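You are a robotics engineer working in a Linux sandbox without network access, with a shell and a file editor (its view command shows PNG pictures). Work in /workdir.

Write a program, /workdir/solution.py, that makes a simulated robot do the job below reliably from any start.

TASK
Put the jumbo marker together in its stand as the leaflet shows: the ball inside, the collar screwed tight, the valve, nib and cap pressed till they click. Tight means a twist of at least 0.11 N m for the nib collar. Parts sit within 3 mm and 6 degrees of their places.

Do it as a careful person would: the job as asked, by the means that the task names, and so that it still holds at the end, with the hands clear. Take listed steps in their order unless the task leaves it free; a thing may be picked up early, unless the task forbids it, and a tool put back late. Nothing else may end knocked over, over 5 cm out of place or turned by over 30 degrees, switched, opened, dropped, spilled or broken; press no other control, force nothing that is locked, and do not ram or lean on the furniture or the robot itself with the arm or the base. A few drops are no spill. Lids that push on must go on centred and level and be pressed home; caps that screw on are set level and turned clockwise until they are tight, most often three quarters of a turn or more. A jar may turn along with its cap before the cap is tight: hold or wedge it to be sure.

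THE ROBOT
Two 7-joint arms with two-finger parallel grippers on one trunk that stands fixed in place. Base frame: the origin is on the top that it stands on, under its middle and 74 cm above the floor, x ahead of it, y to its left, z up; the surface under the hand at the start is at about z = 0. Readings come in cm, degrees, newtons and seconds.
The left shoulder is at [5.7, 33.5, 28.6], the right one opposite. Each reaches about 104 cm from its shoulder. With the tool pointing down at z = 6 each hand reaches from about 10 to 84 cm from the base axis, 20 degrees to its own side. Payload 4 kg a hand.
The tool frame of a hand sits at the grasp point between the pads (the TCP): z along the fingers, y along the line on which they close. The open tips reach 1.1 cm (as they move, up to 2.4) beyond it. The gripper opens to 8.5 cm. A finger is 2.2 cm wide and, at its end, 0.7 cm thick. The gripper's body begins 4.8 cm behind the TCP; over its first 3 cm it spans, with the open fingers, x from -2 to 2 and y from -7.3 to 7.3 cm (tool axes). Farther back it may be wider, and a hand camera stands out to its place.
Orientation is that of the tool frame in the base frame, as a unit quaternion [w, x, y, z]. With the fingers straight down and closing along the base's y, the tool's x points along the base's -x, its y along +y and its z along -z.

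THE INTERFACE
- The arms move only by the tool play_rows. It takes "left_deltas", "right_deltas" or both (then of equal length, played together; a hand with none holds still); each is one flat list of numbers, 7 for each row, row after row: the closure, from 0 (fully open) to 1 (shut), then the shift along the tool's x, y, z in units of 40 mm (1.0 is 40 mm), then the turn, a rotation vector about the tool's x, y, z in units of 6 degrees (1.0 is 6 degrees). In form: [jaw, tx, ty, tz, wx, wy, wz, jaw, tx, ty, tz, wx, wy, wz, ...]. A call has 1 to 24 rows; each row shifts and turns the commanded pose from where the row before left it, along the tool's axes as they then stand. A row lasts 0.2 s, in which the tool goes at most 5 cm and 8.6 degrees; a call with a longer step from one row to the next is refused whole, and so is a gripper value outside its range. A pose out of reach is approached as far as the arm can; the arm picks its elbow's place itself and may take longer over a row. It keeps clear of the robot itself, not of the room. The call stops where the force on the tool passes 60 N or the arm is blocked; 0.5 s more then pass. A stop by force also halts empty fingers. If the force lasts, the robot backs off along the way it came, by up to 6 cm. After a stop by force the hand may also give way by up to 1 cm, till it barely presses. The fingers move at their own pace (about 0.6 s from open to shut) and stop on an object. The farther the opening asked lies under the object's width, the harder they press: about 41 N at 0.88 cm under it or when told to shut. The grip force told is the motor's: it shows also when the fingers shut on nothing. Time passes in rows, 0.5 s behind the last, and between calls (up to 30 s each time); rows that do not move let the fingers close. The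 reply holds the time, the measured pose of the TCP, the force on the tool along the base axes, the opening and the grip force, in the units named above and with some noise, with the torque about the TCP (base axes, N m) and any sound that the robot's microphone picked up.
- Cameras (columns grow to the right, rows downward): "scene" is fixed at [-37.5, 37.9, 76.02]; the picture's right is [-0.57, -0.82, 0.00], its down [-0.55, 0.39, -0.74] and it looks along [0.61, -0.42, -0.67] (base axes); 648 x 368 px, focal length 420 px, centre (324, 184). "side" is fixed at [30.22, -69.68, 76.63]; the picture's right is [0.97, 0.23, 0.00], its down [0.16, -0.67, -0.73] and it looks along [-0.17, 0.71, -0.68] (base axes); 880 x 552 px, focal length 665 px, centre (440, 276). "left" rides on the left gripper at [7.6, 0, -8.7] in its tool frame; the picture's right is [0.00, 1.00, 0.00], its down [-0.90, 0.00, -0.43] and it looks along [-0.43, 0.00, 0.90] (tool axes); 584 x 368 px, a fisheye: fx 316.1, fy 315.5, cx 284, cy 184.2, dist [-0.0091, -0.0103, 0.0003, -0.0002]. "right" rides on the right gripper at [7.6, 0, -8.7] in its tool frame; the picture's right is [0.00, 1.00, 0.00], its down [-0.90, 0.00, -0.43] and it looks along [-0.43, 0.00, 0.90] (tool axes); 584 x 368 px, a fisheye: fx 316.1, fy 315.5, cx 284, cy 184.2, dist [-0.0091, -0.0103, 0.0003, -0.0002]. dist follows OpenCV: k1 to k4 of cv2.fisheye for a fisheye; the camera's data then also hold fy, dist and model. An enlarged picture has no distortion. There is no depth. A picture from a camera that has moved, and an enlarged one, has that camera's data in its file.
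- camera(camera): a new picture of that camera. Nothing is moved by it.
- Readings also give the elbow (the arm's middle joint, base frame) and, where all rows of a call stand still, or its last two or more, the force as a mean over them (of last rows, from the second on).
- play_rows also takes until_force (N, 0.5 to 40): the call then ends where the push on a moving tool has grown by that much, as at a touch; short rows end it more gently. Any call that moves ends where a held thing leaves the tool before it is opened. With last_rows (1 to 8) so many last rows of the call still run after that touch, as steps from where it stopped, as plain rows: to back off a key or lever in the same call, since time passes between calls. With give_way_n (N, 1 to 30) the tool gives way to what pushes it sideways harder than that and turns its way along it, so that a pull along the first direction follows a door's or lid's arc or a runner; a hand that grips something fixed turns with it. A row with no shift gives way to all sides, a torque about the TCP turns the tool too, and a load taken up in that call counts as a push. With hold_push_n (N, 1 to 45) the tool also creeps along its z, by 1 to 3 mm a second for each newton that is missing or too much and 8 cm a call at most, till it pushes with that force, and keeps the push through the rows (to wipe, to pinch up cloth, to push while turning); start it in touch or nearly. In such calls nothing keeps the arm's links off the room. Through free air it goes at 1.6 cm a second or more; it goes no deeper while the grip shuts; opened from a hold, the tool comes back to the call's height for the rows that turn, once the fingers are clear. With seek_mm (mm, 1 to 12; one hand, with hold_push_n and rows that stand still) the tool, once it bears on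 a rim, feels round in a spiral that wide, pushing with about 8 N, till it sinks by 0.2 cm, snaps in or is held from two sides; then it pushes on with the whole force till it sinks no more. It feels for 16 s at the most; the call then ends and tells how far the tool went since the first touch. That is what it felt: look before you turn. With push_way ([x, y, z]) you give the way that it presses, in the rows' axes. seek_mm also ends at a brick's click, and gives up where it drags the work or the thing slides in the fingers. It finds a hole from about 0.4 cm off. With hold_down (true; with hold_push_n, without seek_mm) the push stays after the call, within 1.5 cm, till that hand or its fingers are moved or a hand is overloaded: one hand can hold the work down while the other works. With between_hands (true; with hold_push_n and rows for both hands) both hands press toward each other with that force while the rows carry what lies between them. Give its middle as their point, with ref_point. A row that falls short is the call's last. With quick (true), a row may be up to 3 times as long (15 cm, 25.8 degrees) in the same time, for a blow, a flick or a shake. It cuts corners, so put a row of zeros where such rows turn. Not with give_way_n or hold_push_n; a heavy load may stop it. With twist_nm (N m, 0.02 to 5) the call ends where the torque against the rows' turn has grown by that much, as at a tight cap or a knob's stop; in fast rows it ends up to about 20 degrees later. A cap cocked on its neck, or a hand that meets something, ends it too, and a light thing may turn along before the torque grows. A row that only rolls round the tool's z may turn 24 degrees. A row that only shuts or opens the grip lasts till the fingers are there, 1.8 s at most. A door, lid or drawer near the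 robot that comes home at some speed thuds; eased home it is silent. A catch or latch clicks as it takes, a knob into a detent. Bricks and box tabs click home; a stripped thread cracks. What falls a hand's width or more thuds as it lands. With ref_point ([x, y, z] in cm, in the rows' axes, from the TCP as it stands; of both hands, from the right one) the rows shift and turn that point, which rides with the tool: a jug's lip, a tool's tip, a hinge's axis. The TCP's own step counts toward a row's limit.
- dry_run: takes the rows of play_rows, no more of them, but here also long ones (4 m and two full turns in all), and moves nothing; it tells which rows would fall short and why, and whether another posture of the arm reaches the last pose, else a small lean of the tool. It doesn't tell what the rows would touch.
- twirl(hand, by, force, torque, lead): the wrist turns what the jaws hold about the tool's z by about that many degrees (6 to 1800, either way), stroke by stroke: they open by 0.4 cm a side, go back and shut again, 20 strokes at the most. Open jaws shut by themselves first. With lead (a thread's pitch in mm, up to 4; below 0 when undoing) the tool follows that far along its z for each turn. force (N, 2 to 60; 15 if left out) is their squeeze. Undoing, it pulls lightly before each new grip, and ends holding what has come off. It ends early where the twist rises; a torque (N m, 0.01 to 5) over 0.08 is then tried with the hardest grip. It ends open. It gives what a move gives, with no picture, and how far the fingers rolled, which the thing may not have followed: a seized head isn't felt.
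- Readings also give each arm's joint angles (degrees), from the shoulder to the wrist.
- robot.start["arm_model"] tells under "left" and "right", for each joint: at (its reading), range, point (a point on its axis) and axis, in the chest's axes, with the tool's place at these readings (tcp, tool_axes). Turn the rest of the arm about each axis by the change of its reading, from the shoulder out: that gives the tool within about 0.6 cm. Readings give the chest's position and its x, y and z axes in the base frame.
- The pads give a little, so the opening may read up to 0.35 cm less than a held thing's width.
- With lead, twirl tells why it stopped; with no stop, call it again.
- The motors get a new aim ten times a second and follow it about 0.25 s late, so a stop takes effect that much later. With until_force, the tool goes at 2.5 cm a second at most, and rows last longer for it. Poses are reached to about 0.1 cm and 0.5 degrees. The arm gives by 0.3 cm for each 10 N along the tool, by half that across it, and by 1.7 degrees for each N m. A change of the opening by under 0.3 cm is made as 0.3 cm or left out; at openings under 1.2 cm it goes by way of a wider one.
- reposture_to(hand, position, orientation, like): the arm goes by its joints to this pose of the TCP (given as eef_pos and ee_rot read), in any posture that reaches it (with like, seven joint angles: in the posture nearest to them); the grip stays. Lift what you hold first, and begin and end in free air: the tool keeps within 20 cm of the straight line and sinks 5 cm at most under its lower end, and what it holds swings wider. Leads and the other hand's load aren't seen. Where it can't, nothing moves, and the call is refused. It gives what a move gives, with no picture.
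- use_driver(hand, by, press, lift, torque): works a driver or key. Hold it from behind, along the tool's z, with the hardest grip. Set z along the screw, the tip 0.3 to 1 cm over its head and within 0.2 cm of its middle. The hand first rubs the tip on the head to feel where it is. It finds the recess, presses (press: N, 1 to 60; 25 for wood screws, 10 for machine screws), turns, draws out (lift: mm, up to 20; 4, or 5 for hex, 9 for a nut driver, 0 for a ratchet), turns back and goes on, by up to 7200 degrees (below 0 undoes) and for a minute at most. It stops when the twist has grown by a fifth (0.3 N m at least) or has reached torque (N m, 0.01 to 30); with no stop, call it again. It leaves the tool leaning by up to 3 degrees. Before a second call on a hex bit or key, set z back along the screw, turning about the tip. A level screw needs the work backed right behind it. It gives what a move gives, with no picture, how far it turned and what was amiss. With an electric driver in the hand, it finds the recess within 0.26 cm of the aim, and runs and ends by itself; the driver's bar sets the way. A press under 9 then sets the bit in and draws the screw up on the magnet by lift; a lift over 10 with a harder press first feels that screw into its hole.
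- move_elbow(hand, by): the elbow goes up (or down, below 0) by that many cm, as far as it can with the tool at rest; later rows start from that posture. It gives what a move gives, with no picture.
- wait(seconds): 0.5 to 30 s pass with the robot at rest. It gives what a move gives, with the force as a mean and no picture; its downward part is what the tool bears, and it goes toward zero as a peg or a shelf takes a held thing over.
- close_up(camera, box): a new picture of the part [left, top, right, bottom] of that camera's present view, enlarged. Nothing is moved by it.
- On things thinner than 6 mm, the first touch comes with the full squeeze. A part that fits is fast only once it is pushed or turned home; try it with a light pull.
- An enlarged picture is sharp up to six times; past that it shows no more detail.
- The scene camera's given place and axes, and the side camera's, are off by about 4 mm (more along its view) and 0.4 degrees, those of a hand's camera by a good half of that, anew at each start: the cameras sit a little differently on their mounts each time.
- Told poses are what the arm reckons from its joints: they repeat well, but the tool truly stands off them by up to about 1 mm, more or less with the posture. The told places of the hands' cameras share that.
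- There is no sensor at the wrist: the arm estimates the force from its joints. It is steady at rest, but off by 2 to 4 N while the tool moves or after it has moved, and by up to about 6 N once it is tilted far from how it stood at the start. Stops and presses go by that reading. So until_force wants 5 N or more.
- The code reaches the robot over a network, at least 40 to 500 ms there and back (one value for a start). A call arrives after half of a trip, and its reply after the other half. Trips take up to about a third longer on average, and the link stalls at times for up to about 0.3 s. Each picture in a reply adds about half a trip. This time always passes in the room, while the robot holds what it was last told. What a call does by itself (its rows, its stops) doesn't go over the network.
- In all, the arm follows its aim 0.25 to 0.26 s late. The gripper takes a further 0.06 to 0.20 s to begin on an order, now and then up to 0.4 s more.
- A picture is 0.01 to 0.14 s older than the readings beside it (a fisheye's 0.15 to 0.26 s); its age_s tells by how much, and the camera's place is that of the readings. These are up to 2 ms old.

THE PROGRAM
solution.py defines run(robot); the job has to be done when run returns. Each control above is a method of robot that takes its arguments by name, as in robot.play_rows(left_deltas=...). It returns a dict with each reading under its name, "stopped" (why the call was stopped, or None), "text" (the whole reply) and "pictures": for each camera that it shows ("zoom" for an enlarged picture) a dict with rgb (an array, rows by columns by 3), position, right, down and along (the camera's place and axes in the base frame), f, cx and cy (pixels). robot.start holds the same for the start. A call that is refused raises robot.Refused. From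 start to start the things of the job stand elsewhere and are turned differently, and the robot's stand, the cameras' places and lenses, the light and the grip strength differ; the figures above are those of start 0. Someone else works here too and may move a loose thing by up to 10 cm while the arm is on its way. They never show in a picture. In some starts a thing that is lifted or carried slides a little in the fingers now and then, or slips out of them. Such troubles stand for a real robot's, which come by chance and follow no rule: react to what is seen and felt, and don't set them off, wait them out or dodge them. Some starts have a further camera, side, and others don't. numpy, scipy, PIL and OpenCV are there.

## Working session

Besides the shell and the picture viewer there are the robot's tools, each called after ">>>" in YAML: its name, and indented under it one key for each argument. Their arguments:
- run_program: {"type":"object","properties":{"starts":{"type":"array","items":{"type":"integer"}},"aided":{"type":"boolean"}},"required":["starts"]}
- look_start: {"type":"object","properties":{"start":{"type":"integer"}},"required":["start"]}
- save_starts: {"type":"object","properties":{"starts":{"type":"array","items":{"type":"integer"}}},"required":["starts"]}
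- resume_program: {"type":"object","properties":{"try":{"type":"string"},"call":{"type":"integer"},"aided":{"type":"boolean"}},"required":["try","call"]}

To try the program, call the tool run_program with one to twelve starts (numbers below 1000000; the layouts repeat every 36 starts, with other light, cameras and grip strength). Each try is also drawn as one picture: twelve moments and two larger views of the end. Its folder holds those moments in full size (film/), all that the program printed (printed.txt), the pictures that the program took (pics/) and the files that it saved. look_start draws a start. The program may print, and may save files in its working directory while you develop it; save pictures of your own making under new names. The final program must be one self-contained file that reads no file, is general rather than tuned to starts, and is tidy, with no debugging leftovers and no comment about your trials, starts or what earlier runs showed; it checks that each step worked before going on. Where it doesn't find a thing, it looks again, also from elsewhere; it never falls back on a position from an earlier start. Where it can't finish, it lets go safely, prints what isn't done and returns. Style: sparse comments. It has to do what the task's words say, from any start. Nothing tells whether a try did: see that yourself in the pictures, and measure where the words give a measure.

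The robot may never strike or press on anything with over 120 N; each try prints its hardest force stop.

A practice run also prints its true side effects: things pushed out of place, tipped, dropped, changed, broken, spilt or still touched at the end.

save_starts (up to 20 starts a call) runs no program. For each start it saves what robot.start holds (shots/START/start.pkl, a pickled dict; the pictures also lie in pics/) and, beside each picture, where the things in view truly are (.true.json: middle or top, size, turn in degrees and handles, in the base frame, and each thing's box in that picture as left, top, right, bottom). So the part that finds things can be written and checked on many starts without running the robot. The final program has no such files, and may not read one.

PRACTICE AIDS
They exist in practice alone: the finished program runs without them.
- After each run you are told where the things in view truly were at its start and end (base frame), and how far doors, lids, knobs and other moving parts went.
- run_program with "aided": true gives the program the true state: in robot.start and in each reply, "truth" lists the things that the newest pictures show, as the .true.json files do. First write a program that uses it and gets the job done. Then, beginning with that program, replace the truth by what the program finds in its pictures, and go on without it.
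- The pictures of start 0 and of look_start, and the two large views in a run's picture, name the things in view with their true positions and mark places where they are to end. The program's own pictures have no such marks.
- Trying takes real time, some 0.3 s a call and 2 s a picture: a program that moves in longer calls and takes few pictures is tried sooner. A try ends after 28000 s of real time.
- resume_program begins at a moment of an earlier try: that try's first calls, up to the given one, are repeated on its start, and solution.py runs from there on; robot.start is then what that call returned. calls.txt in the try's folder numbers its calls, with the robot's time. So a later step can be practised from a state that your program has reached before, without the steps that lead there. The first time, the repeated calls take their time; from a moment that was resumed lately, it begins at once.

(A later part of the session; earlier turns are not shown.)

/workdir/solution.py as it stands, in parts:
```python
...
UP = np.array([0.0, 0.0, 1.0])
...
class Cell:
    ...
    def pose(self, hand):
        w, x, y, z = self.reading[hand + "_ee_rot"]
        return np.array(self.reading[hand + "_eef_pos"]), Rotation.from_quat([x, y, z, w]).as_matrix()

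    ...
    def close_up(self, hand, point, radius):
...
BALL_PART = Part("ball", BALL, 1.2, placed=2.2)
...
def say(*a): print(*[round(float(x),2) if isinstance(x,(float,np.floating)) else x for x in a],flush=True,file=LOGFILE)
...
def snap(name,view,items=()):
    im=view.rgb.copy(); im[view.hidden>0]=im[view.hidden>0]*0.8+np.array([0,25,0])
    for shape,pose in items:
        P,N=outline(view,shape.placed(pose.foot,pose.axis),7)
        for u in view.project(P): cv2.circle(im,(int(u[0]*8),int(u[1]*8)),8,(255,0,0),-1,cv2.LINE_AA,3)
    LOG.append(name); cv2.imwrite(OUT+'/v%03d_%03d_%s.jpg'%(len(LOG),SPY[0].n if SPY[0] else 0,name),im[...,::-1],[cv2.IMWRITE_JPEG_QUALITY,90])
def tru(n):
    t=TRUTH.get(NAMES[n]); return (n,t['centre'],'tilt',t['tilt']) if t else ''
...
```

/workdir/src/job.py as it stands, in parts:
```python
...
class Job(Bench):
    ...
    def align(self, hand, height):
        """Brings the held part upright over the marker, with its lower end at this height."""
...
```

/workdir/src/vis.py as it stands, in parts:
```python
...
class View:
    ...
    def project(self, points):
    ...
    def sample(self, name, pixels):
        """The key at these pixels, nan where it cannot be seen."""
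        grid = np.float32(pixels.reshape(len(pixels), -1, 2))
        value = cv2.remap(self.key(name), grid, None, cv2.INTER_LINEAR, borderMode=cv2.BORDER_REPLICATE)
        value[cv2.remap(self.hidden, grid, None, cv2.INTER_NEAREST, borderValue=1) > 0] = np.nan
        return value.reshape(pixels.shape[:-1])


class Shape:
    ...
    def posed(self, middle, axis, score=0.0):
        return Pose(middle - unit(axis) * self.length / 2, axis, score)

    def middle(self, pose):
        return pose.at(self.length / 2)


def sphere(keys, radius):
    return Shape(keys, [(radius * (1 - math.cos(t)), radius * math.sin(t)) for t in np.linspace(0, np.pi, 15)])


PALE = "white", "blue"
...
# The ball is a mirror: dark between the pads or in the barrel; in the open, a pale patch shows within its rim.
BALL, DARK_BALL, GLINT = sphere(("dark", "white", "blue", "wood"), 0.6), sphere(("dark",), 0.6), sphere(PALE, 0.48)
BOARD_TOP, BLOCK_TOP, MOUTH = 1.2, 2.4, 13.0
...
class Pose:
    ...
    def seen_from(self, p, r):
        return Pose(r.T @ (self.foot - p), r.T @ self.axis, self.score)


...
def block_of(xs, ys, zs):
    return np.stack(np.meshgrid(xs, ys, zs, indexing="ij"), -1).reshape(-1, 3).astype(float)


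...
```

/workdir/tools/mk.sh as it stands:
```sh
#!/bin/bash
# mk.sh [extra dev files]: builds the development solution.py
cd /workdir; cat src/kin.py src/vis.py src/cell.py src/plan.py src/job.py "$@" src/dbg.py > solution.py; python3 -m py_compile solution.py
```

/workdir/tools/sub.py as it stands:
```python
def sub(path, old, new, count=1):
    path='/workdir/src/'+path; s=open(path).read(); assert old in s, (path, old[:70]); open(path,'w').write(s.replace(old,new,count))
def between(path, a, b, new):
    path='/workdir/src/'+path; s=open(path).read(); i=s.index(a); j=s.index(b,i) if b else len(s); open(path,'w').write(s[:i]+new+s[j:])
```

```bash
cd /workdir && sed -n 371,730p src/job.py; cat src/dbg.py tools/sub.py tools/replay.py
```

```text
        shape, things = part.shape, Obstacles(self.fixtures(), *map(cell.column, HANDS))
        spots = self.room.place(block_of(range(-3, 13, 3), [*range(-19, 9, 3)], [BOARD_TOP]))
        room = np.minimum(things.distance(spots + UP * 2), 8)
        hand_room = Space(cell.arms[hand], self.room.surfaces(), hand_spheres(cell.gap(hand)))
        for k in np.argsort(0.1 * np.linalg.norm(spots - self.centre, axis=1) - room)[:4]:
            for azimuth, roll in product(range(0, 360, 30), (0, -15, 15, -30, 30)):
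                pose = shape.posed(spots[k], heading(azimuth, shape.rest))
                pose.foot[2] += BOARD_TOP - np.vstack(shape.placed(pose.foot, pose.axis))[:, 2].min()
                r = spin(pose.axis, roll) @ frame(pose.axis, -UP) @ frame(held.axis, [1e-3, 0, 1]).T
                p = pose.foot - r @ held.foot
                goals.append(Goal(p + UP * BACK, r, 8 - room[k] + 5 * max(0, 0.1 - hand_room.hand_clearance(p, r)), [(p, r)], pose))
        goal = self.travel(hand, goals)
        cell.shift(hand, goal.p - UP * (BACK - 1.2))
        cell.shift(hand, goal.p - UP * (BACK + 0.1), step=0.1, until_force=8)
        self.load[hand], self.loose[part] = None, goal.note
        cell.grip(hand, cell.gap(hand) + 1.2)
        cell.shift(hand, goal.p)

    def clear(self, part):
        """Lays a part that cannot be gripped as it lies elsewhere, or else a neighbour that is in the way."""
        def distance(other):
            return np.linalg.norm(other.shape.middle(self.loose[other]) - part.shape.middle(self.loose[part]))

        for other in sorted([other for other in self.loose if other.piece and distance(other) < 6], key=distance):
            hand = self.take(other, self.rough_goals)
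            if hand:
                return self.lay_down(hand)
        raise Trouble(f"the {part.name} cannot be reached")

    def fetch(self, part):
        """Picks a loose part up so that it can go on the marker; tells with which hand."""
        if part not in self.loose:
            raise Trouble(f"the {part.name} is not to be seen")
        for _ in range(3):
            if part is not BALL_PART:
                self.inspect(self.nearer_hands(self.loose[part].foot)[0], part)
            hand = self.take(part, self.grip_goals)
            if hand:
                return hand
            self.clear(part)
        raise Trouble(f"the {part.name} cannot be gripped")

    def align(self, hand, height):
        """Brings the held part upright over the marker, with its lower end at this height."""
        cell, foot = self.cell, self.centre + UP * height
        for _ in range(3):
            now, (p, r) = self.load[hand][1].moved(*cell.pose(hand)), cell.aim[hand]
            if np.linalg.norm(flat(now.foot - foot)) < 0.04 and abs(now.foot[2] - height) < 0.15 and now.axis[2] > 0.99995:
                break
            turn = swing(now.axis, UP)
            cell.shift(hand, foot + turn @ (p - now.foot), turn @ r, step=0.5)
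            self.check_load(hand)

    def crown_view(self, hand, point, covered):
        """A close view of the marker's top, and the point at which it shows the crown's upper end."""
        shape, pose = self.crown()
        view = self.cell.close_up(hand, point, 6)
        hidden = view.hidden.copy()
        view.hide(covered, 0.25)
        seen = slid([view], shape, pose, across(view, pose.foot, 1.2, 0.1))
        seen = fit([view], shape, seen, tied(shape, pose, frame(pose.foot - view.at), [3, 3, 0.02], [0.1] * 3))
        say('  crown', seen.foot - pose.foot, seen.score)
        snap('crown', view, [(shape, seen)])
        view.hidden = hidden
        return (view, seen.at(shape.length)) if seen.score > 0.4 else None

    def anchored(self, view, spot):
        """The view, shifted so that it shows the crown just where it is taken to be."""
        shape, pose = self.crown()
        top, view = pose.at(shape.length), copy(view)
        view.at = top - unit(spot - view.at) * np.linalg.norm(top - view.at)
        return view

    def sight(self, hand):
        """The other hand's camera measures how the held part hangs against the marker."""
        cell, other, (part, held) = self.cell, OTHER[hand], self.load[hand]
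        shape, point, used, found = part.shape, self.centre + UP * (self.top + 0.8), [], []
        for _ in range(4):
            self.side_view(other, point, used)
            self.check_load(hand)
            p, r = cell.pose(hand)
            used.append(point - cell.pose(other)[0] - cell.pose(other)[1] @ LENS)
            guess = held.moved(p, r)
            found += filter(None, [self.crown_view(other, point, shape.placed(guess.foot, guess.axis))])
            pairs = [(a, found[-1]) for a in found[:-1] if 35 < angle_between(flat(a[0].at - point), flat(found[-1][0].at - point)) < 145]
            for pair in pairs[::-1]:
                crown, pose = self.crown()
                self.centre = flat(crossing([(view.at, spot) for view, spot in pair], pose.at(crown.length), (2, 2, 0.1)))
                views, pads = [self.anchored(*seen) for seen in pair], p + r[:, 2] * 1.8
                slipped = [Pose(guess.foot - pads, guess.axis, -0.003 * abs(a)).moved(pads, spin(r[:, 1], a)) for a in range(-48, 49, 8)]
                pose = likeliest(views, shape, slipped, 1.2, r[:, 1])
                say('sight', pose.foot - guess.foot, angle_between(pose.axis, guess.axis), pose.score, 'centre', self.centre, tru('barrel'), tru(part.name))
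                for v in views: snap('sight', v, [(shape, pose), self.crown()])
                if pose.score > 0.5:
                    self.load[hand] = part, pose.seen_from(p, r)
                    return pose
        raise Trouble(f"the {part.name} and the marker are not to be seen together")

    def lined_up(self, hand):
        """A last look from where the other hand is: has nothing shifted?"""
        part, held = self.load[hand]
        pose = held.moved(*self.cell.pose(hand))
        seen = self.crown_view(OTHER[hand], self.centre + UP * self.top, part.shape.placed(pose.foot, pose.axis))
        if not seen:
            return False
        view = self.anchored(*seen)
        now = fit([view], part.shape, pose, tied(part.shape, pose, frame(pose.foot - view.at), [1, 1, 0.02], [1, 1, 10]), 0.6)
        say('lined up', now.foot - pose.foot, angle_between(now.axis, pose.axis), now.score)
        snap('lined', view, [(part.shape, now)])
        return now.score > 0.35 and np.linalg.norm(now.foot - pose.foot) < 0.2 and angle_between(now.axis, pose.axis) < 4

    def insert(self, hand):
        cell, part = self.cell, self.load[hand][0]
        for _ in range(4):
            self.travel(hand, self.over_marker(hand, *self.load[hand]))
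            pose = self.sight(hand)
            if angle_between(pose.axis, UP) > 12:
                continue
            self.align(hand, self.top + 1.0)
            if not self.lined_up(hand):
                continue
            (p, r), held = cell.aim[hand], self.load[hand][1]
            cell.shift(hand, p - UP * (self.top + 1.15 - part.placed), step=0.1, until_force=8)
            height = held.moved(*cell.pose(hand)).foot[2]
            say('lowered', part.name, height, part.placed, tru(part.name))
            if height < part.caught:
                self.load[hand], self.resting, self.top = None, part, max(height, part.placed) + part.shape.length
                cell.grip(hand, part.width + 1.2)
                cell.shift(hand, cell.aim[hand][0] - r[:, 2] * BACK, step=1)
                return
            cell.shift(hand, p + UP * 0.8, step=0.5)
            self.check_load(hand)
        raise Trouble(f"the {part.name} does not go in")

    def on_marker(self, part, hand=None):
        """Is the part on the marker, or the ball in it? A hand that is named already has it in view."""
        cell, shape, used = self.cell, part.showing, []
        pose = Pose(self.centre + UP * part.placed, UP)
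        point, ready, hand = shape.middle(pose), hand, hand or self.nearer_hands(self.centre)[0]
        if part is BALL_PART:
            self.look_at(hand, self.centre + UP * MOUTH, [(-UP, 0)], 19)
            view = cell.close_up(hand, point, 2.5)
            seen = slid([view], DARK_BALL, pose, lattice(*np.eye(3)[:2], 0.7))
            say('inside', seen.foot - pose.foot, seen.score, tru('ball'))
            snap('inside', view, [(DARK_BALL, seen)])
            return seen.score > 0.6
        for attempt in range(3):
            if attempt or not ready:
                self.side_view(hand, point, used)
            view = cell.close_up(hand, point, 5)
            used.append(point - view.at)
            seen = slid([view], shape, pose, block_of(*[np.arange(-0.4, 0.5, 0.2)] * 2, np.arange(-1, 1.3, 0.1)))
            seen = fit([view], shape, seen, tied(shape, seen, frame(used[-1]), [1, 1, 0.02], [1, 1, 10]))
            say('witness', seen.foot - pose.foot, angle_between(seen.axis, UP), seen.score)
            snap('witness', view, [(shape, seen)])
            if seen.score > 0.4 and angle_between(seen.axis, UP) < 12:
                return True
        return False

    def from_above(self, height, lowest):
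        p = self.centre + UP * height
        return [Goal(p, r, 0.0, [(self.centre + UP * lowest, r)]) for r in (frame(-UP, heading(a)) for a in range(0, 360, 30))]

    def press(self, part):
        """Pushes the part home with shut fingers, a little harder each time, till it clicks."""
        cell, hand, tip = self.cell, self.nearer_hands(self.centre)[0], tip_reach(0)
        home = part.seat + part.shape.length
        cell.grip(hand, 0)
        self.travel(hand, self.from_above(self.top + tip + 3, home + tip))
        (over, r), force = cell.aim[hand], 0.0
        cell.shift(hand, over - UP * 2.4, still=3)
        idle = cell.force(hand)[2]
        while "snap" not in cell.heard and force < 50 and cell.pose(hand)[0][2] - tip > home - 0.6:
            drift = flat(self.centre - cell.pose(hand)[0])
            if cell.shift(hand, cell.aim[hand][0] - UP * (0.22 if force < 35 else 0.12) + 0.7 * drift, still=2):
                break
            force = cell.force(hand)[2] - idle
        height = cell.pose(hand)[0][2] - tip
        say('pressed', part.name, force, height, home, cell.heard, tru(part.name))
        cell.shift(hand, over, r)
        if "snap" not in cell.heard and not (force >= 50 and height < home + 0.1):
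            raise Trouble(f"the {part.name} does not click")

    def barrel_grips(self, hand, more):
        """Goals from which a hand gets hold of the barrel from the side."""
        space, goals = self.space(hand, 5.5, (BARREL_PART,), more, alone=True), []
        for azimuth, pitch, height, side in product(range(0, 360, 10), (0, 12, 24, 36), (8.2, 9.4), (1, -1)):
            r = frame(-heading(azimuth, pitch), UP * side)
            p = self.centre + UP * height - r[:, 2] * 1.1
            room = space.hand_clearance(p - np.outer([0, 3, 6], r[:, 2]), r).min()
            if room > 0.5:
                goals.append(Goal(p - r[:, 2] * 6, r, 0.02 * pitch + 0.5 * max(0, 2 - room), [(p, r)]))
        return goals

    def hold_barrel(self, hand, more):
        cell = self.cell
        cell.grip(hand, 5.5)
        p, r = self.travel(hand, self.barrel_grips(hand, more), more=more[1:]).onward[0]
        pose = Pose(self.centre + UP * (self.top - COLLAR.length), UP)
        view = cell.close_up(hand, pose.foot, 4.5)
        seen = slid([view], COLLAR, pose, lattice(r[:, 1], UP, 0.9, 0.06))
        seen = fit([view], COLLAR, seen, tied(COLLAR, seen, frame(pose.foot - view.at), [1, 1, 0.02], [0.2] * 3))
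        say('barrel', seen.foot - pose.foot, seen.score)
        snap('hold', view, [(COLLAR, seen)])
        if seen.score > 0.3:
            aside = r[:, 1] * (r[:, 1] @ (seen.foot - pose.foot))
            p, self.centre = p + aside, self.centre + aside
        if cell.shift(hand, p, step=0.4, until_force=10) or abs(cell.grip(hand, 0) - BARREL_PART.width) > 0.35:
            self.leave_barrel(hand)
            raise Trouble("the fingers missed the barrel")

    def leave_barrel(self, hand):
        self.cell.grip(hand, 5.5)
        p, r = self.cell.aim[hand]
        self.cell.shift(hand, p - r[:, 2] * 6)

    def collar_below(self, hand):
        """The collar as a hand over it sees it from two sides; the errors of its camera cancel."""
        cell, views = self.cell, []
        guess = Pose(self.centre + UP * (self.top - COLLAR.length), UP)
        for attempt in range(2):
            if attempt:
                q = cell.joints(hand)
                q[6] -= math.copysign(math.radians(170), q[6])
                cell.follow(hand, [q])
            views.append(cell.close_up(hand, COLLAR.middle(guess), 4))
        pose = best_of(slid(views, COLLAR, Pose(guess.foot + UP * dz, UP), lattice(*np.eye(3)[:2], 0.8)) for dz in np.arange(-1, 1.1, 0.25))
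        pose = fit(views, COLLAR, pose, tied(COLLAR, pose, np.eye(3), [1, 1, 1], [0.2, 0.2, 0.2]))
        say('collar below', pose.foot, pose.score, self.centre, tru('collar'))
        for v in views: snap('below', v, [(COLLAR, pose)])
        return pose if pose.score > 0.3 else guess

    def twirl(self, hand, holder):
        cell, tip, rolled = self.cell, tip_reach(2.8), 0
        sideways = cell.pose(holder)[1][:, 1]
        goals = self.from_above(self.top + tip + 3, COLLAR_PART.seat + tip)
        self.travel(hand, [goal._replace(cost=2 - 2 * abs(goal.r[:, 0] @ sideways)) for goal in goals])
        before = self.collar_below(hand)
        self.centre = flat(before.foot)
        cell.shift(hand, self.centre + UP * cell.aim[hand][0][2])
        stopped = cell.shift(hand, self.centre + UP * (self.top - COLLAR.length + 0.5 + tip), step=0.3, until_force=10)
        while not stopped and rolled < 1800:
            stopped = cell.call("twirl", hand=hand, by=600, force=15, torque=0.2, lead=3)
            rolled += cell.reading["fingers rolled"]
            cell.aim[hand], cell.closure[hand] = cell.pose(hand), 1 - cell.gap(hand) / FULL_GAP
        cell.shift(hand, self.centre + UP * (self.top + tip + 3))
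        after = self.collar_below(hand)
        say('twirled', rolled, stopped, before.foot, after.foot, tru('collar'))
        if "torque" not in (stopped or "") or after.foot[2] > COLLAR_PART.seat + 0.45:
            raise Trouble("the collar is not tight")

    def screw(self):
        """One hand holds the barrel while the other turns the collar down till the twist rises."""
        cell, tip, plans = self.cell, tip_reach(2.8), []
        swept = sweep(self.centre + UP * (COLLAR_PART.seat + 0.4 + tip), 4.2)
        for hand in HANDS:
            for goal in self.reachable(hand, self.from_above(self.top + tip + 3, COLLAR_PART.seat + tip), count=1)[:1]:
                more = swept, cell.body(hand, goal.posture)
                for hold in self.reachable(OTHER[hand], self.barrel_grips(OTHER[hand], more[:1]), more=more[1:], count=1)[:1]:
                    plans.append((goal.cost + hold.cost, hand, more))
        say('screw plans', [p[:2] for p in plans])
        if not plans:
            raise Trouble("the barrel cannot be held")
        _, hand, more = min(plans)
        cell.grip(hand, 4.2)
        self.hold_barrel(OTHER[hand], more)
        try:
            with self.staying(OTHER[hand]):
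                self.twirl(hand, OTHER[hand])
        finally:
            self.leave_barrel(OTHER[hand])

    def drop_ball(self, hand):
        cell, (_, held) = self.cell, self.load[hand]
        self.travel(hand, self.from_above(MOUTH + tip_reach(1.2) + 4, MOUTH + tip_reach(1.2)))
        barrel = self.glance(hand, *self.crown(), reach=1.2)
        if barrel.score < 0.35:
            raise Trouble("the marker is not where it was")
        self.centre = flat(barrel.foot)
        p, r = cell.pose(hand)
        guess = BALL.posed(p + r @ (BALL.middle(held) * [1, 0, 1]), UP)
        view = cell.close_up(hand, BALL.middle(guess), 2)
        ball = slid([view], BALL, guess, np.outer(np.arange(-0.8, 0.81, 0.03), r[:, 0]))
        say('ball in hand', BALL.middle(ball.seen_from(p, r)), ball.score, BALL.middle(held), tru('ball'))
        snap('inhand', view, [(BALL, ball)])
        self.load[hand] = BALL_PART, (ball if ball.score > 0.3 else guess).seen_from(p, r)
        self.align(hand, MOUTH + 1.0)
        cell.shift(hand, cell.aim[hand][0] - UP * 1.0, step=0.15, until_force=8)
        self.check_load(hand)
        say('drop', self.load[hand][1].moved(*cell.pose(hand)).foot, tru('ball'), tru('barrel'))
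        self.load[hand], self.resting = None, BALL_PART
        cell.grip(hand, 2.4)
        cell.shift(hand, cell.aim[hand][0] + UP * BACK)

    def holder(self):
        return next((hand for hand in HANDS if self.load[hand]), None)

    def take_stock(self, part):
        """Finds out anew where things are: the part may be in a hand, on the table or on the marker."""
        expected, self.resting = self.resting is part, None
        self.survey(PARTS[PARTS.index(part) + bool(self.holder()):])
        if self.holder():
            return
        if (expected or part not in self.loose) and self.on_marker(part):
            self.loose.pop(part, None)
            self.resting, self.top = part, max(self.top, part.placed + part.shape.length)
            return
        for ahead, sides in ((-12, (26, -4)), (-12, (4, -26)), (12, (28, -28)), (-4, (40, -40))):
            if part not in self.loose:
                self.find_parts([part], self.overview(ahead, sides))

    def add(self, part):
        if self.resting is not part:
            hand = self.holder() or self.fetch(part)
            self.drop_ball(hand) if part is BALL_PART else self.insert(hand)
            if not self.on_marker(part, hand if part is BALL_PART else OTHER[hand]):
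                raise Trouble(f"the {part.name} is not in its place")
        if part is not BALL_PART:
            self.screw() if part is COLLAR_PART else self.press(part)
            self.top = part.seat + part.shape.length
        self.built.append(part)

    def assemble(self):
        for part in PARTS:
            self.cell.heard, self.mishaps = "", 0
            while part not in self.built:
                try:
                    if self.mishaps or part not in self.loose:
                        self.take_stock(part)
                    self.add(part)
                except Trouble as trouble:
                    print(f"Mishap: {trouble}.")
                    say('TROUBLE', trouble)
                    self.mishaps += 1
                    if self.mishaps == 6:
                        return

    def withdraw(self):
        if self.holder():
            with suppress(Trouble):
                self.lay_down(self.holder())
        for hand in HANDS:
            with suppress(Trouble):
                self.park(hand)


def run(robot):
    job = Job(robot)
    job.assemble()
    job.withdraw()
    missing = [part.name for part in PARTS if part not in job.built]
    print("Not done: " + ", ".join(missing) if missing else "The marker is put together.")


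# ================= dev only
import pickle, time, os, traceback
np.set_printoptions(precision=2,suppress=True,linewidth=170)
TRUTH={}; LOG=[]; OUT=globals().get('OUT','.'); RESUME=globals().get('RESUME'); SPY=[None]
NAMES={'valve':'pump valve','collar':'nib collar','nib':'felt nib','cap':'jumbo cap','ball':'mixing ball','barrel':'marker barrel'}
LOGFILE=open('log.txt','w') if OUT=='.' else None
def say(*a): print(*[round(float(x),2) if isinstance(x,(float,np.floating)) else x for x in a],flush=True,file=LOGFILE)
def pack(r):
    r=dict(r); r['pictures']={k:{**p,'rgb':cv2.imencode('.png',p['rgb'])[1].tobytes()} for k,p in (r.get('pictures') or {}).items()}; return r
def unpack(r):
    r=dict(r); r['pictures']={k:{**p,'rgb':cv2.imdecode(np.frombuffer(p['rgb'],np.uint8),1)} for k,p in r['pictures'].items()}; return r
def records(folder):
    out=[]
    with open(folder+'/record.pkl','rb') as f:
        while True:
            try: out.append(pickle.load(f))
            except EOFError: return out
class Spy:
    def __init__(s,robot,tape=None,save=True):
        s.r=robot; s.Refused=robot.Refused; s.n=0; s.tape=list(tape or []); s.f=open('record.pkl','wb') if save else None; s.t0=time.time(); SPY[0]=s
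        s.start=unpack(s.tape.pop(0)[2]) if tape else robot.start; s.keep('start',{},s.start)
    def keep(s,name,k,r):
        if s.f: pickle.dump((name,k,r if isinstance(r,str) else pack(r)),s.f); s.f.flush()
        if not isinstance(r,str):
            for t in r.get('truth',[]) or []: TRUTH[t['name']]=t
    def __getattr__(s,name):
        def f(**k):
            s.n+=1
            try:
                if s.tape:
                    n0,k0,r=s.tape.pop(0)
                    if n0!=name or k0.get('hand')!=k.get('hand') or k0.get('camera')!=k.get('camera'): raise SystemExit('tape differs at %d: %s for %s'%(s.n,name,n0))
                    if isinstance(r,str): raise s.Refused(r)
                    r=unpack(r); k=k0
                else: r=getattr(s.r,name)(**k)
            except s.Refused as e:
                s.keep(name,k,str(e)); say('#%d'%s.n,name,'REFUSED',e); raise
            s.keep(name,k,r)
            if 'time_s' in r and name not in('camera',):
                h=k.get('hand') or ('left' if 'left_deltas' in k else 'right')
                ex=[l for l in r['text'].split('\n') if not l.startswith(('left_','right_','time_s','chest','left joints','right joints','truth'))]
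                if name!='reposture_to' or ex:
                    say('  #%d'%s.n,name[:4],h[0],'t',r['time_s'],r[h+'_eef_pos'],'F',r[h+'_contact_force'],'gap',r[h+'_finger_gap'],r[h+'_grip_force'],{a:b for a,b in k.items() if 'deltas' not in a and name!='reposture_to'} or '',[e[:150] for e in ex] or '')
            return r
        return f
def snap(name,view,items=()):
    im=view.rgb.copy(); im[view.hidden>0]=im[view.hidden>0]*0.8+np.array([0,25,0])
    for shape,pose in items:
        P,N=outline(view,shape.placed(pose.foot,pose.axis),7)
        for u in view.project(P): cv2.circle(im,(int(u[0]*8),int(u[1]*8)),8,(255,0,0),-1,cv2.LINE_AA,3)
    LOG.append(name); cv2.imwrite(OUT+'/v%03d_%03d_%s.jpg'%(len(LOG),SPY[0].n if SPY[0] else 0,name),im[...,::-1],[cv2.IMWRITE_JPEG_QUALITY,90])
def tru(n):
    t=TRUTH.get(NAMES[n]); return (n,t['centre'],'tilt',t['tilt']) if t else ''
plain_run=run
def run(robot):
    spy=Spy(robot,records(RESUME[0])[:RESUME[1]+1] if RESUME else None)
    try: plain_run(spy)
    finally: say('calls',spy.n,'real',round(time.time()-spy.t0),'cpu',round(time.process_time()))
def sub(path, old, new, count=1):
    path='/workdir/src/'+path; s=open(path).read(); assert old in s, (path, old[:70]); open(path,'w').write(s.replace(old,new,count))
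def between(path, a, b, new):
    path='/workdir/src/'+path; s=open(path).read(); i=s.index(a); j=s.index(b,i) if b else len(s); open(path,'w').write(s[:i]+new+s[j:])
# replay.py RUN [calls]: runs the present solution.py on a recorded try, offline
import sys,os,glob,shutil
folder=glob.glob('/workdir/runs/%s*'%sys.argv[1])[0]; out='/tmp/rp'; shutil.rmtree(out,ignore_errors=True); os.makedirs(out)
G={'OUT':out,'__name__':'sol'}; exec(compile(open('/workdir/solution.py').read(),'/workdir/solution.py','exec'),G)
class Fake:
    class Refused(Exception): pass
    def __getattr__(s,n): raise SystemExit('tape ended at '+n)
tape=G['records'](folder)
if len(sys.argv)>2: tape=tape[:int(sys.argv[2])+1]
G['plain_run'](G['Spy'](Fake(),tape,False))
```

```bash
cd /workdir && cat > /tmp/e.py <<'EOF'
exec(open('/workdir/tools/sub.py').read())
between('job.py','''        p, r = cell.pose(hand)
        guess = BALL.posed(p + r @ (BALL.middle(held)''','''        self.align(hand, MOUTH + 1.0)''','''        self.load[hand] = BALL_PART, self.ball_in_hand(hand)
''')
sub('job.py','''    def drop_ball(self, hand):
        cell, (_, held) = self.cell, self.load[hand]
''','''    def ball_in_hand(self, hand):
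        """Where the ball sits along the pads, which it mirrors as a dark patch."""
        (p, r), depth = self.cell.pose(hand), BALL.middle(self.load[hand][1])[2]
        view, along = self.cell.close_up(hand, p + r[:, 2] * depth, 2), np.arange(-1.2, 1.21, 0.05)
        view.hidden[:] = 0
        points = p + block_of(along, (-0.42, -0.36, 0.36, 0.42), [depth]) @ r.T
        dark = view.sample("dark", view.project(points)).reshape(len(along), -1).mean(1)
        weight = np.nan_to_num(np.clip(dark - np.nanmax(dark) + 1.5, 0, 1))
        ball = BALL.posed(p + r @ [along @ weight / weight.sum(), 0, depth], UP)
        say('ball in hand', BALL.middle(ball.seen_from(p, r)), BALL.middle(self.load[hand][1]), BALL.middle(ball), tru('ball'))
        snap('inhand', view, [(BALL, ball)])
        return ball.seen_from(p, r)

    def drop_ball(self, hand):
        cell = self.cell
''')
sub('vis.py','''BALL, DARK_BALL, GLINT = sphere(("dark", "white", "blue", "wood"), 0.6), sphere(("dark",), 0.6), sphere(PALE, 0.48)''','''BALL, GLINT = sphere(("dark",), 0.6), sphere(PALE, 0.48)''')
sub('job.py','DARK_BALL','BALL',9)
sub('job.py','''                if pose.score > 0.5:
                    self.load[hand] = part, pose.seen_from(p, r)''','''                if pose.score > 0.42:
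                    self.load[hand] = part, pose.seen_from(p, r)''')
EOF
python3 /tmp/e.py && tools/mk.sh && grep -n DARK_BALL solution.py
```

```text
(no output)
```

>>> run_program:
  starts: [144,145,149,150,151,152,153,155,157,158,169,172]
  aided: true

```text
start 144: the program crashed; ended at 1307 s after 2963 calls; force stops 0; side effects: none; picture: runs/026_start144/film.png
truly, at the start (base frame, cm): mixing ball middle [21.6, 20.5, 2.9], turned -78.0 degrees; pump valve middle [3.1, 21.9, 1.0], turned -25.0 degrees; nib collar middle [14.3, -11.6, 2.5], turned 82.0 degrees; felt nib middle [15.7, 15.6, 1.8], turned -98.0 degrees; jumbo cap middle [28.8, -26.8, 1.4], turned 89.0 degrees; jumbo marker leaflet middle [50.3, 15.8, 13.3], turned -77.0 degrees; parts block middle [16.6, 19.4, 1.8], turned -78.0 degrees; marker barrel middle [17.8, 4.3, 7.4], turned -78.0 degrees; marker parts board middle [21.7, 5.2, 0.6], turned -78.0 degrees; marker stand middle [17.8, 4.3, 3.2], turned -78.0 degrees
truly, at the end (base frame, cm): mixing ball middle [17.9, 4.5, 2.8], turned -93.0 degrees; pump valve middle [3.1, 21.9, 1.0], turned -25.0 degrees; nib collar middle [14.3, -11.6, 2.5], turned 82.0 degrees; felt nib middle [15.7, 15.6, 1.8], turned -98.0 degrees; jumbo cap middle [28.8, -26.8, 1.4], turned 89.0 degrees; gift box middle [63.2, -50.7, 36.6], turned -78.0 degrees; daisy mug middle [60.8, -50.6, 3.7], turned -83.0 degrees
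hand, q) for q in np.linspace(start, goal, hops + 1)[1:]):
               ~~~~~~~~^^^^^^^^^
  File "solution.py", line 840, in hop
    return self.hop(hand, (start + goal) / 2) and self.hop(hand, goal)
                                                  ~~~~~~~~^^^^^^^^^^^^
  File "solution.py", line 840, in hop
    return self.hop(hand, (start + goal) / 2) and self.hop(hand, goal)
                                                  ~~~~~~~~^^^^^^^^^^^^
  File "solution.py", line 840, in hop
    return self.hop(hand, (start + goal) / 2) and self.hop(hand, goal)
                                                  ~~~~~~~~^^^^^^^^^^^^
  [Previous line repeated 970 more times]
  File "solution.py", line 839, in hop
    return not self.shift(hand, p, r)
               ~~~~~~~~~~^^^^^^^^^^^^
  File "solution.py", line 819, in shift
    stopped = self.play(hand, rows + [[self.closure[hand]] + [0] * 6] * still, **options)
  File "solution.py", line 807, in play
    stopped = self.call("play_rows", **{hand + "_deltas": [float(v) for v in np.ravel(rows[i:i + 24])]}, **options)
  File "solution.py", line 800, in call
    self.reading = getattr(self.robot, name)(**arguments)
                   ~~~~~~~~~~~~~~~~~~~~~~~~~^^^^^^^^^^^^^
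  File "solution.py", line 1782, in f
    else: r=getattr(s.r,name)(**k)
            ~~~~~~~~~~~~~~~~~^^^^^
    ~~~~~~~~~^^^^^^^^^^^^^^^^^^^^^^^^^^^^^^^^^^^^^^^^^^^^^^^^^^^^^^^^^^^^^^^^^^^^^^^^^^^^^^^^^^^^
    for chunk in iterable:
                 ^^^^^^^^
    yield from _iterencode_dict(o, _current_indent_level)
    yield from chunks
    yield from chunks
    yield buf + _floatstr(value)
                ~~~~~~~~~^^^^^^^
RecursionError: maximum recursion depth exceeded

start 145: the program ran to its end; ended at 633 s after 288 calls; force stops 0; side effects: none; picture: runs/026_start145/film.png
truly, at the start (base frame, cm): mixing ball middle [28.2, 16.0, 2.9], turned -94.0 degrees; pump valve middle [24.9, 21.1, 2.1], turned 124.0 degrees; nib collar middle [9.0, -12.4, 1.3], turned 134.0 degrees; felt nib middle [16.2, 25.7, 1.8], turned -143.0 degrees; jumbo cap middle [22.8, -20.7, 2.6], turned -106.0 degrees; jumbo marker leaflet middle [50.9, 4.1, 13.3], turned -86.0 degrees; marker barrel middle [20.0, 1.5, 7.4], turned -94.0 degrees; parts block middle [23.0, 16.3, 1.8], turned -94.0 degrees; marker parts board middle [24.0, 1.2, 0.6], turned -94.0 degrees; marker stand middle [20.0, 1.5, 3.2], turned -94.0 degrees
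truly, at the end (base frame, cm): mixing ball middle [19.8, 1.5, 2.8], turned -96.0 degrees; pump valve middle [20.0, 1.4, 12.5], turned -74.0 degrees; nib collar middle [20.0, 1.4, 13.8], turned 3.0 degrees; felt nib middle [20.0, 1.4, 16.1], turned -80.0 degrees; jumbo cap middle [20.0, 1.4, 16.0], turned 92.0 degrees; gift box middle [48.3, -64.0, 36.6], turned -94.0 degrees
The marker is put together.

start 149: the program ran to its end; ended at 700 s after 330 calls; force stops 0; side effects: none; picture: runs/026_start149/film.png
truly, at the start (base frame, cm): mixing ball middle [25.1, 15.0, 2.9], turned -88.0 degrees; pump valve middle [24.2, 6.4, 2.2], turned -102.0 degrees; nib collar middle [22.9, -27.3, 1.3], turned -70.0 degrees; felt nib middle [6.0, -13.4, 0.6], turned -156.0 degrees; jumbo cap middle [20.6, 6.2, 2.6], turned -82.0 degrees; jumbo marker leaflet middle [51.1, -5.0, 13.3], turned -79.0 degrees; parts block middle [19.9, 14.8, 1.8], turned -88.0 degrees; marker barrel middle [18.5, -0.2, 7.4], turned -88.0 degrees; marker parts board middle [22.4, -0.1, 0.6], turned -88.0 degrees; gift box middle [53.4, -62.4, 36.6], turned -88.0 degrees; marker stand middle [18.5, -0.2, 3.2], turned -88.0 degrees
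truly, at the end (base frame, cm): mixing ball middle [18.3, 0.0, 2.8], turned -135.0 degrees; pump valve middle [18.4, -0.1, 12.5], turned -87.0 degrees; nib collar middle [18.4, -0.1, 13.8], turned -91.0 degrees; felt nib middle [18.4, -0.1, 16.1], turned -76.0 degrees; jumbo cap middle [18.4, -0.1, 16.0], turned 6.0 degrees; gift box middle [53.4, -62.4, 36.6], turned -88.0 degrees; parts block middle [19.9, 14.8, 1.8], turned -88.0 degrees
Mishap: the left arm was stopped on its way.
The marker is put together.

start 150: the program ran to its end; ended at 728 s after 332 calls; force stops 0; side effects: none; picture: runs/026_start150/film.png
truly, at the start (base frame, cm): mixing ball middle [30.8, 8.1, 2.9], turned -121.0 degrees; pump valve middle [25.8, 23.8, 0.9], turned 114.0 degrees; nib collar middle [11.1, -8.4, 2.5], turned -164.0 degrees; felt nib middle [18.9, 16.3, 1.8], turned 164.0 degrees; jumbo cap middle [11.8, -24.4, 2.6], turned 137.0 degrees; jumbo marker leaflet middle [46.7, -15.6, 13.3], turned -118.0 degrees; marker barrel middle [16.9, -1.0, 7.4], turned -121.0 degrees; marker parts board middle [20.3, -3.1, 0.6], turned -121.0 degrees; marker stand middle [16.9, -1.0, 3.2], turned -121.0 degrees; parts block middle [26.4, 10.8, 1.8], turned -121.0 degrees
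truly, at the end (base frame, cm): mixing ball middle [16.9, -1.1, 2.8], turned -128.0 degrees; pump valve middle [16.9, -1.0, 12.5], turned -119.0 degrees; nib collar middle [16.9, -1.0, 13.8], turned 45.0 degrees; felt nib middle [19.4, 16.8, 1.8], turned 160.0 degrees; jumbo cap middle [11.8, -24.4, 2.6], turned 137.0 degrees; gift box middle [11.5, -72.1, 36.6], turned -121.0 degrees; jumbo marker leaflet middle [46.7, -15.6, 13.3], turned -118.0 degrees; parts block middle [26.4, 10.8, 1.8], turned -121.0 degrees
Mishap: the fingers missed the nib.
Mishap: the fingers missed the nib.
Mishap: the fingers missed the nib.
Mishap: the fingers missed the nib.
Mishap: the fingers missed the nib.
Mishap: the fingers missed the nib.
Not done: nib, cap

start 151: the program ran to its end; ended at 732 s after 305 calls; force stops 0; side effects: none; picture: runs/026_start151/film.png
truly, at the start (base frame, cm): mixing ball middle [23.3, -2.2, 2.9], turned -35.0 degrees; pump valve middle [28.9, -8.2, 2.1], turned -58.0 degrees; nib collar middle [50.1, -28.7, 2.5], turned -127.0 degrees; felt nib middle [13.3, -12.2, 1.8], turned -175.0 degrees; jumbo cap middle [57.7, -24.6, 2.0], turned -85.0 degrees; jumbo marker leaflet middle [54.0, 5.5, 13.3], turned -39.0 degrees; marker barrel middle [31.4, -16.7, 7.4], turned -35.0 degrees; marker parts board middle [33.7, -13.5, 0.6], turned -35.0 degrees; marker stand middle [31.4, -16.7, 3.2], turned -35.0 degrees
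truly, at the end (base frame, cm): mixing ball middle [31.3, -16.8, 2.8], turned -52.0 degrees; pump valve middle [31.4, -16.7, 12.5], turned -63.0 degrees; nib collar middle [31.4, -16.7, 13.8], turned -9.0 degrees; felt nib middle [31.4, -16.7, 16.1], turned -84.0 degrees; jumbo cap middle [31.4, -16.7, 16.0], turned -74.0 degrees; jumbo marker leaflet middle [54.0, 5.5, 13.3], turned -39.0 degrees
truly, parts that move: window sash turns from 0 (shut) to 80 (open) degrees: 0 at the start, 0 to 0 on the way, 0 at the end
Mishap: the fingers missed the nib.
The marker is put together.

start 152: the program ran to its end; ended at 682 s after 260 calls; force stops 0; side effects: none; picture: runs/026_start152/film.png
truly, at the start (base frame, cm): mixing ball middle [27.2, 12.2, 2.9], turned -97.0 degrees; pump valve middle [10.9, 18.3, 0.9], turned 174.0 degrees; nib collar middle [21.6, -9.2, 2.5], turned 123.0 degrees; felt nib middle [23.2, 22.6, 1.4], turned 77.0 degrees; jumbo cap middle [14.2, -14.4, 2.6], turned -47.0 degrees; jumbo marker leaflet middle [50.6, -3.0, 13.3], turned -94.0 degrees; marker barrel middle [18.2, -1.9, 7.4], turned -97.0 degrees; marker parts board middle [22.2, -2.3, 0.6], turned -97.0 degrees; marker stand middle [18.2, -1.9, 3.2], turned -97.0 degrees; parts block middle [22.0, 12.8, 1.8], turned -97.0 degrees
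truly, at the end (base frame, cm): mixing ball middle [18.2, -1.7, 2.8], turned -90.0 degrees; pump valve middle [18.2, -1.8, 12.5], turned 86.0 degrees; nib collar middle [18.2, -1.8, 13.8], turned 65.0 degrees; felt nib middle [18.2, -1.8, 16.1], turned -38.0 degrees; jumbo cap middle [18.2, -1.8, 16.0], turned 83.0 degrees; gift box middle [42.8, -68.8, 36.6], turned -97.0 degrees; parts block middle [22.0, 12.8, 1.8], turned -97.0 degrees
The marker is put together.

start 153: the program ran to its end; ended at 806 s after 358 calls; force stops 0; side effects: none; picture: runs/026_start153/film.png
truly, at the start (base frame, cm): mixing ball middle [33.1, 13.4, 2.9], turned -103.0 degrees; pump valve middle [23.0, 25.7, 1.6], turned 68.0 degrees; nib collar middle [13.2, -20.1, 2.5], turned 127.0 degrees; felt nib middle [14.6, 19.4, 0.6], turned 169.0 degrees; jumbo cap middle [25.6, -12.4, 2.6], turned 43.0 degrees; jumbo marker leaflet middle [53.4, -9.4, 13.3], turned -112.0 degrees; marker barrel middle [22.8, 0.4, 7.4], turned -103.0 degrees; parts block middle [28.0, 14.6, 1.8], turned -103.0 degrees; marker parts board middle [26.7, -0.5, 0.6], turned -103.0 degrees; marker stand middle [22.8, 0.4, 3.2], turned -103.0 degrees
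truly, at the end (base frame, cm): mixing ball middle [22.8, 0.4, 2.8], turned -124.0 degrees; pump valve middle [22.7, 0.5, 12.5], turned -83.0 degrees; nib collar middle [22.7, 0.5, 13.8], turned 41.0 degrees; felt nib middle [22.7, 0.5, 16.1], turned -22.0 degrees; jumbo cap middle [22.7, 0.5, 16.0], turned -45.0 degrees; gift box middle [40.4, -68.7, 36.6], turned -103.0 degrees; parts block middle [28.0, 14.6, 1.8], turned -103.0 degrees
Mishap: the cap is not where it was.
Mishap: the cap and the marker are not to be seen together.
The marker is put together.

start 155: the program ran to its end; ended at 783 s after 325 calls; force stops 0; side effects: none; picture: runs/026_start155/film.png
truly, at the start (base frame, cm): mixing ball middle [28.4, 19.7, 2.9], turned -91.0 degrees; pump valve middle [21.3, 24.5, 2.1], turned 102.0 degrees; nib collar middle [26.8, -15.5, 2.5], turned 87.0 degrees; felt nib middle [14.5, 22.4, 1.8], turned 130.0 degrees; jumbo cap middle [24.8, -4.6, 2.6], turned -26.0 degrees; marker barrel middle [21.1, 4.8, 7.4], turned -91.0 degrees; jumbo marker leaflet middle [53.4, 12.9, 13.3], turned -88.0 degrees; marker parts board middle [25.1, 4.7, 0.6], turned -91.0 degrees; marker stand middle [21.1, 4.8, 3.2], turned -91.0 degrees; parts block middle [23.2, 19.8, 1.8], turned -91.0 degrees
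truly, at the end (base frame, cm): mixing ball middle [20.9, 4.9, 2.8], turned -79.0 degrees; pump valve middle [21.1, 4.8, 12.5], turned 68.0 degrees; nib collar middle [21.1, 4.8, 13.8], turned 74.0 degrees; felt nib middle [21.1, 4.8, 16.1], turned -36.0 degrees; jumbo cap middle [21.1, 4.8, 16.0], turned -19.0 degrees; gift box middle [53.0, -59.0, 36.6], turned -91.0 degrees; parts block middle [23.2, 19.8, 1.8], turned -91.0 degrees; jumbo marker leaflet middle [53.4, 12.9, 13.3], turned -88.0 degrees
The marker is put together.

start 157: the program ran to its end; ended at 720 s after 319 calls; force stops 0; side effects: none; picture: runs/026_start157/film.png
truly, at the start (base frame, cm): mixing ball middle [27.6, 25.1, 2.9], turned -88.0 degrees; pump valve middle [25.0, 34.7, 1.6], turned 105.0 degrees; nib collar middle [9.3, 25.6, 1.3], turned 145.0 degrees; felt nib middle [24.3, -0.1, 1.8], turned 160.0 degrees; jumbo cap middle [22.2, -12.9, 2.6], turned 138.0 degrees; jumbo marker leaflet middle [53.0, 5.0, 13.3], turned -92.0 degrees; marker barrel middle [21.0, 9.8, 7.4], turned -88.0 degrees; marker parts board middle [25.0, 10.0, 0.6], turned -88.0 degrees; marker stand middle [21.0, 9.8, 3.2], turned -88.0 degrees; parts block middle [22.4, 24.9, 1.8], turned -88.0 degrees
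truly, at the end (base frame, cm): mixing ball middle [20.9, 9.9, 2.8], turned -74.0 degrees; pump valve middle [21.0, 9.7, 12.5], turned 75.0 degrees; nib collar middle [21.0, 9.7, 13.8], turned -42.0 degrees; felt nib middle [21.0, 9.7, 16.1], turned 61.0 degrees; jumbo cap middle [21.0, 9.7, 16.0], turned 60.0 degrees
The marker is put together.

start 158: the program ran to its end; ended at 684 s after 299 calls; force stops 0; side effects: none; picture: runs/026_start158/film.png
truly, at the start (base frame, cm): mixing ball middle [32.6, 20.0, 2.9], turned -103.0 degrees; pump valve middle [7.2, -6.8, 0.9], turned 135.0 degrees; nib collar middle [17.9, -4.2, 2.5], turned 137.0 degrees; felt nib middle [19.3, 28.4, 1.8], turned 116.0 degrees; jumbo cap middle [26.2, -17.0, 2.6], turned 149.0 degrees; jumbo marker leaflet middle [52.5, -3.9, 13.3], turned -93.0 degrees; marker barrel middle [22.1, 7.1, 7.4], turned -103.0 degrees; parts block middle [27.6, 21.2, 1.8], turned -103.0 degrees; marker parts board middle [26.0, 6.2, 0.6], turned -103.0 degrees; marker stand middle [22.1, 7.1, 3.2], turned -103.0 degrees
truly, at the end (base frame, cm): mixing ball middle [22.0, 7.1, 2.8], turned -115.0 degrees; pump valve middle [22.1, 7.0, 12.5], turned 153.0 degrees; nib collar middle [22.1, 7.0, 13.8], turned -23.0 degrees; felt nib middle [22.1, 7.0, 16.1], turned -62.0 degrees; jumbo cap middle [22.1, 7.0, 16.0], turned 63.0 degrees; parts block middle [27.6, 21.2, 1.8], turned -103.0 degrees
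The marker is put together.

start 169: the program ran to its end; ended at 582 s after 284 calls; force stops 0; side effects: none; picture: runs/026_start169/film.png
truly, at the start (base frame, cm): mixing ball middle [27.5, 20.2, 2.9], turned -95.0 degrees; pump valve middle [19.5, 15.6, 2.1], turned 67.0 degrees; nib collar middle [13.2, -3.6, 2.5], turned -78.0 degrees; felt nib middle [11.4, 27.2, 0.6], turned -99.0 degrees; jumbo cap middle [23.1, 13.2, 2.6], turned 74.0 degrees; jumbo marker leaflet middle [49.6, 8.1, 13.3], turned -96.0 degrees; marker barrel middle [19.1, 5.8, 7.4], turned -95.0 degrees; marker parts board middle [23.1, 5.5, 0.6], turned -95.0 degrees; marker stand middle [19.1, 5.8, 3.2], turned -95.0 degrees; parts block middle [22.3, 20.6, 1.8], turned -95.0 degrees
truly, at the end (base frame, cm): mixing ball middle [19.0, 5.8, 2.8], turned -113.0 degrees; pump valve middle [19.2, 5.8, 12.5], turned 143.0 degrees; nib collar middle [19.2, 5.8, 13.8], turned -38.0 degrees; felt nib middle [11.4, 27.2, 0.6], turned -99.0 degrees; jumbo cap middle [23.1, 13.2, 2.6], turned 74.0 degrees; gift box middle [46.3, -60.1, 36.6], turned -95.0 degrees; parts block middle [22.3, 20.6, 1.8], turned -95.0 degrees; daisy mug middle [43.9, -59.3, 3.7], turned -100.0 degrees
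Mishap: the valve slipped out of the fingers.
Mishap: the nib cannot be reached.
Mishap: the nib cannot be reached.
Mishap: the nib cannot be reached.
Mishap: the nib cannot be reached.
Mishap: the nib cannot be reached.
Mishap: the nib cannot be reached.
Not done: nib, cap

start 172: the program ran to its end; ended at 1302 s after 559 calls; force stops 0; side effects: none; picture: runs/026_start172/film.png
truly, at the start (base frame, cm): mixing ball middle [31.8, 12.1, 2.9], turned -104.0 degrees; pump valve middle [27.1, 19.5, 2.2], turned 64.0 degrees; nib collar middle [19.8, -33.7, 1.3], turned 63.0 degrees; felt nib middle [23.5, 9.8, 1.8], turned 114.0 degrees; jumbo cap middle [9.6, -27.0, 1.4], turned 30.0 degrees; marker barrel middle [21.1, -0.6, 7.4], turned -104.0 degrees; jumbo marker leaflet middle [52.0, -6.5, 13.3], turned -99.0 degrees; parts block middle [26.8, 13.4, 1.8], turned -104.0 degrees; marker stand middle [21.1, -0.6, 3.2], turned -104.0 degrees; marker parts board middle [25.0, -1.6, 0.6], turned -104.0 degrees
truly, at the end (base frame, cm): mixing ball middle [21.1, -0.7, 2.8], turned -110.0 degrees; pump valve middle [21.2, -0.6, 12.5], turned -94.0 degrees; nib collar middle [21.2, -0.6, 13.8], turned 82.0 degrees; felt nib middle [21.2, -0.6, 16.1], turned 37.0 degrees; jumbo cap middle [41.1, 4.4, 1.4], turned -9.0 degrees; parts block middle [26.8, 13.4, 1.8], turned -104.0 degrees
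Mishap: the cap slipped out of the fingers.
Mishap: the cap is not to be seen.
Mishap: the cap does not click.
Mishap: the cap is not to be seen.
Mishap: the cap is not to be seen.
Mishap: the cap is not to be seen.
Not done: cap
```

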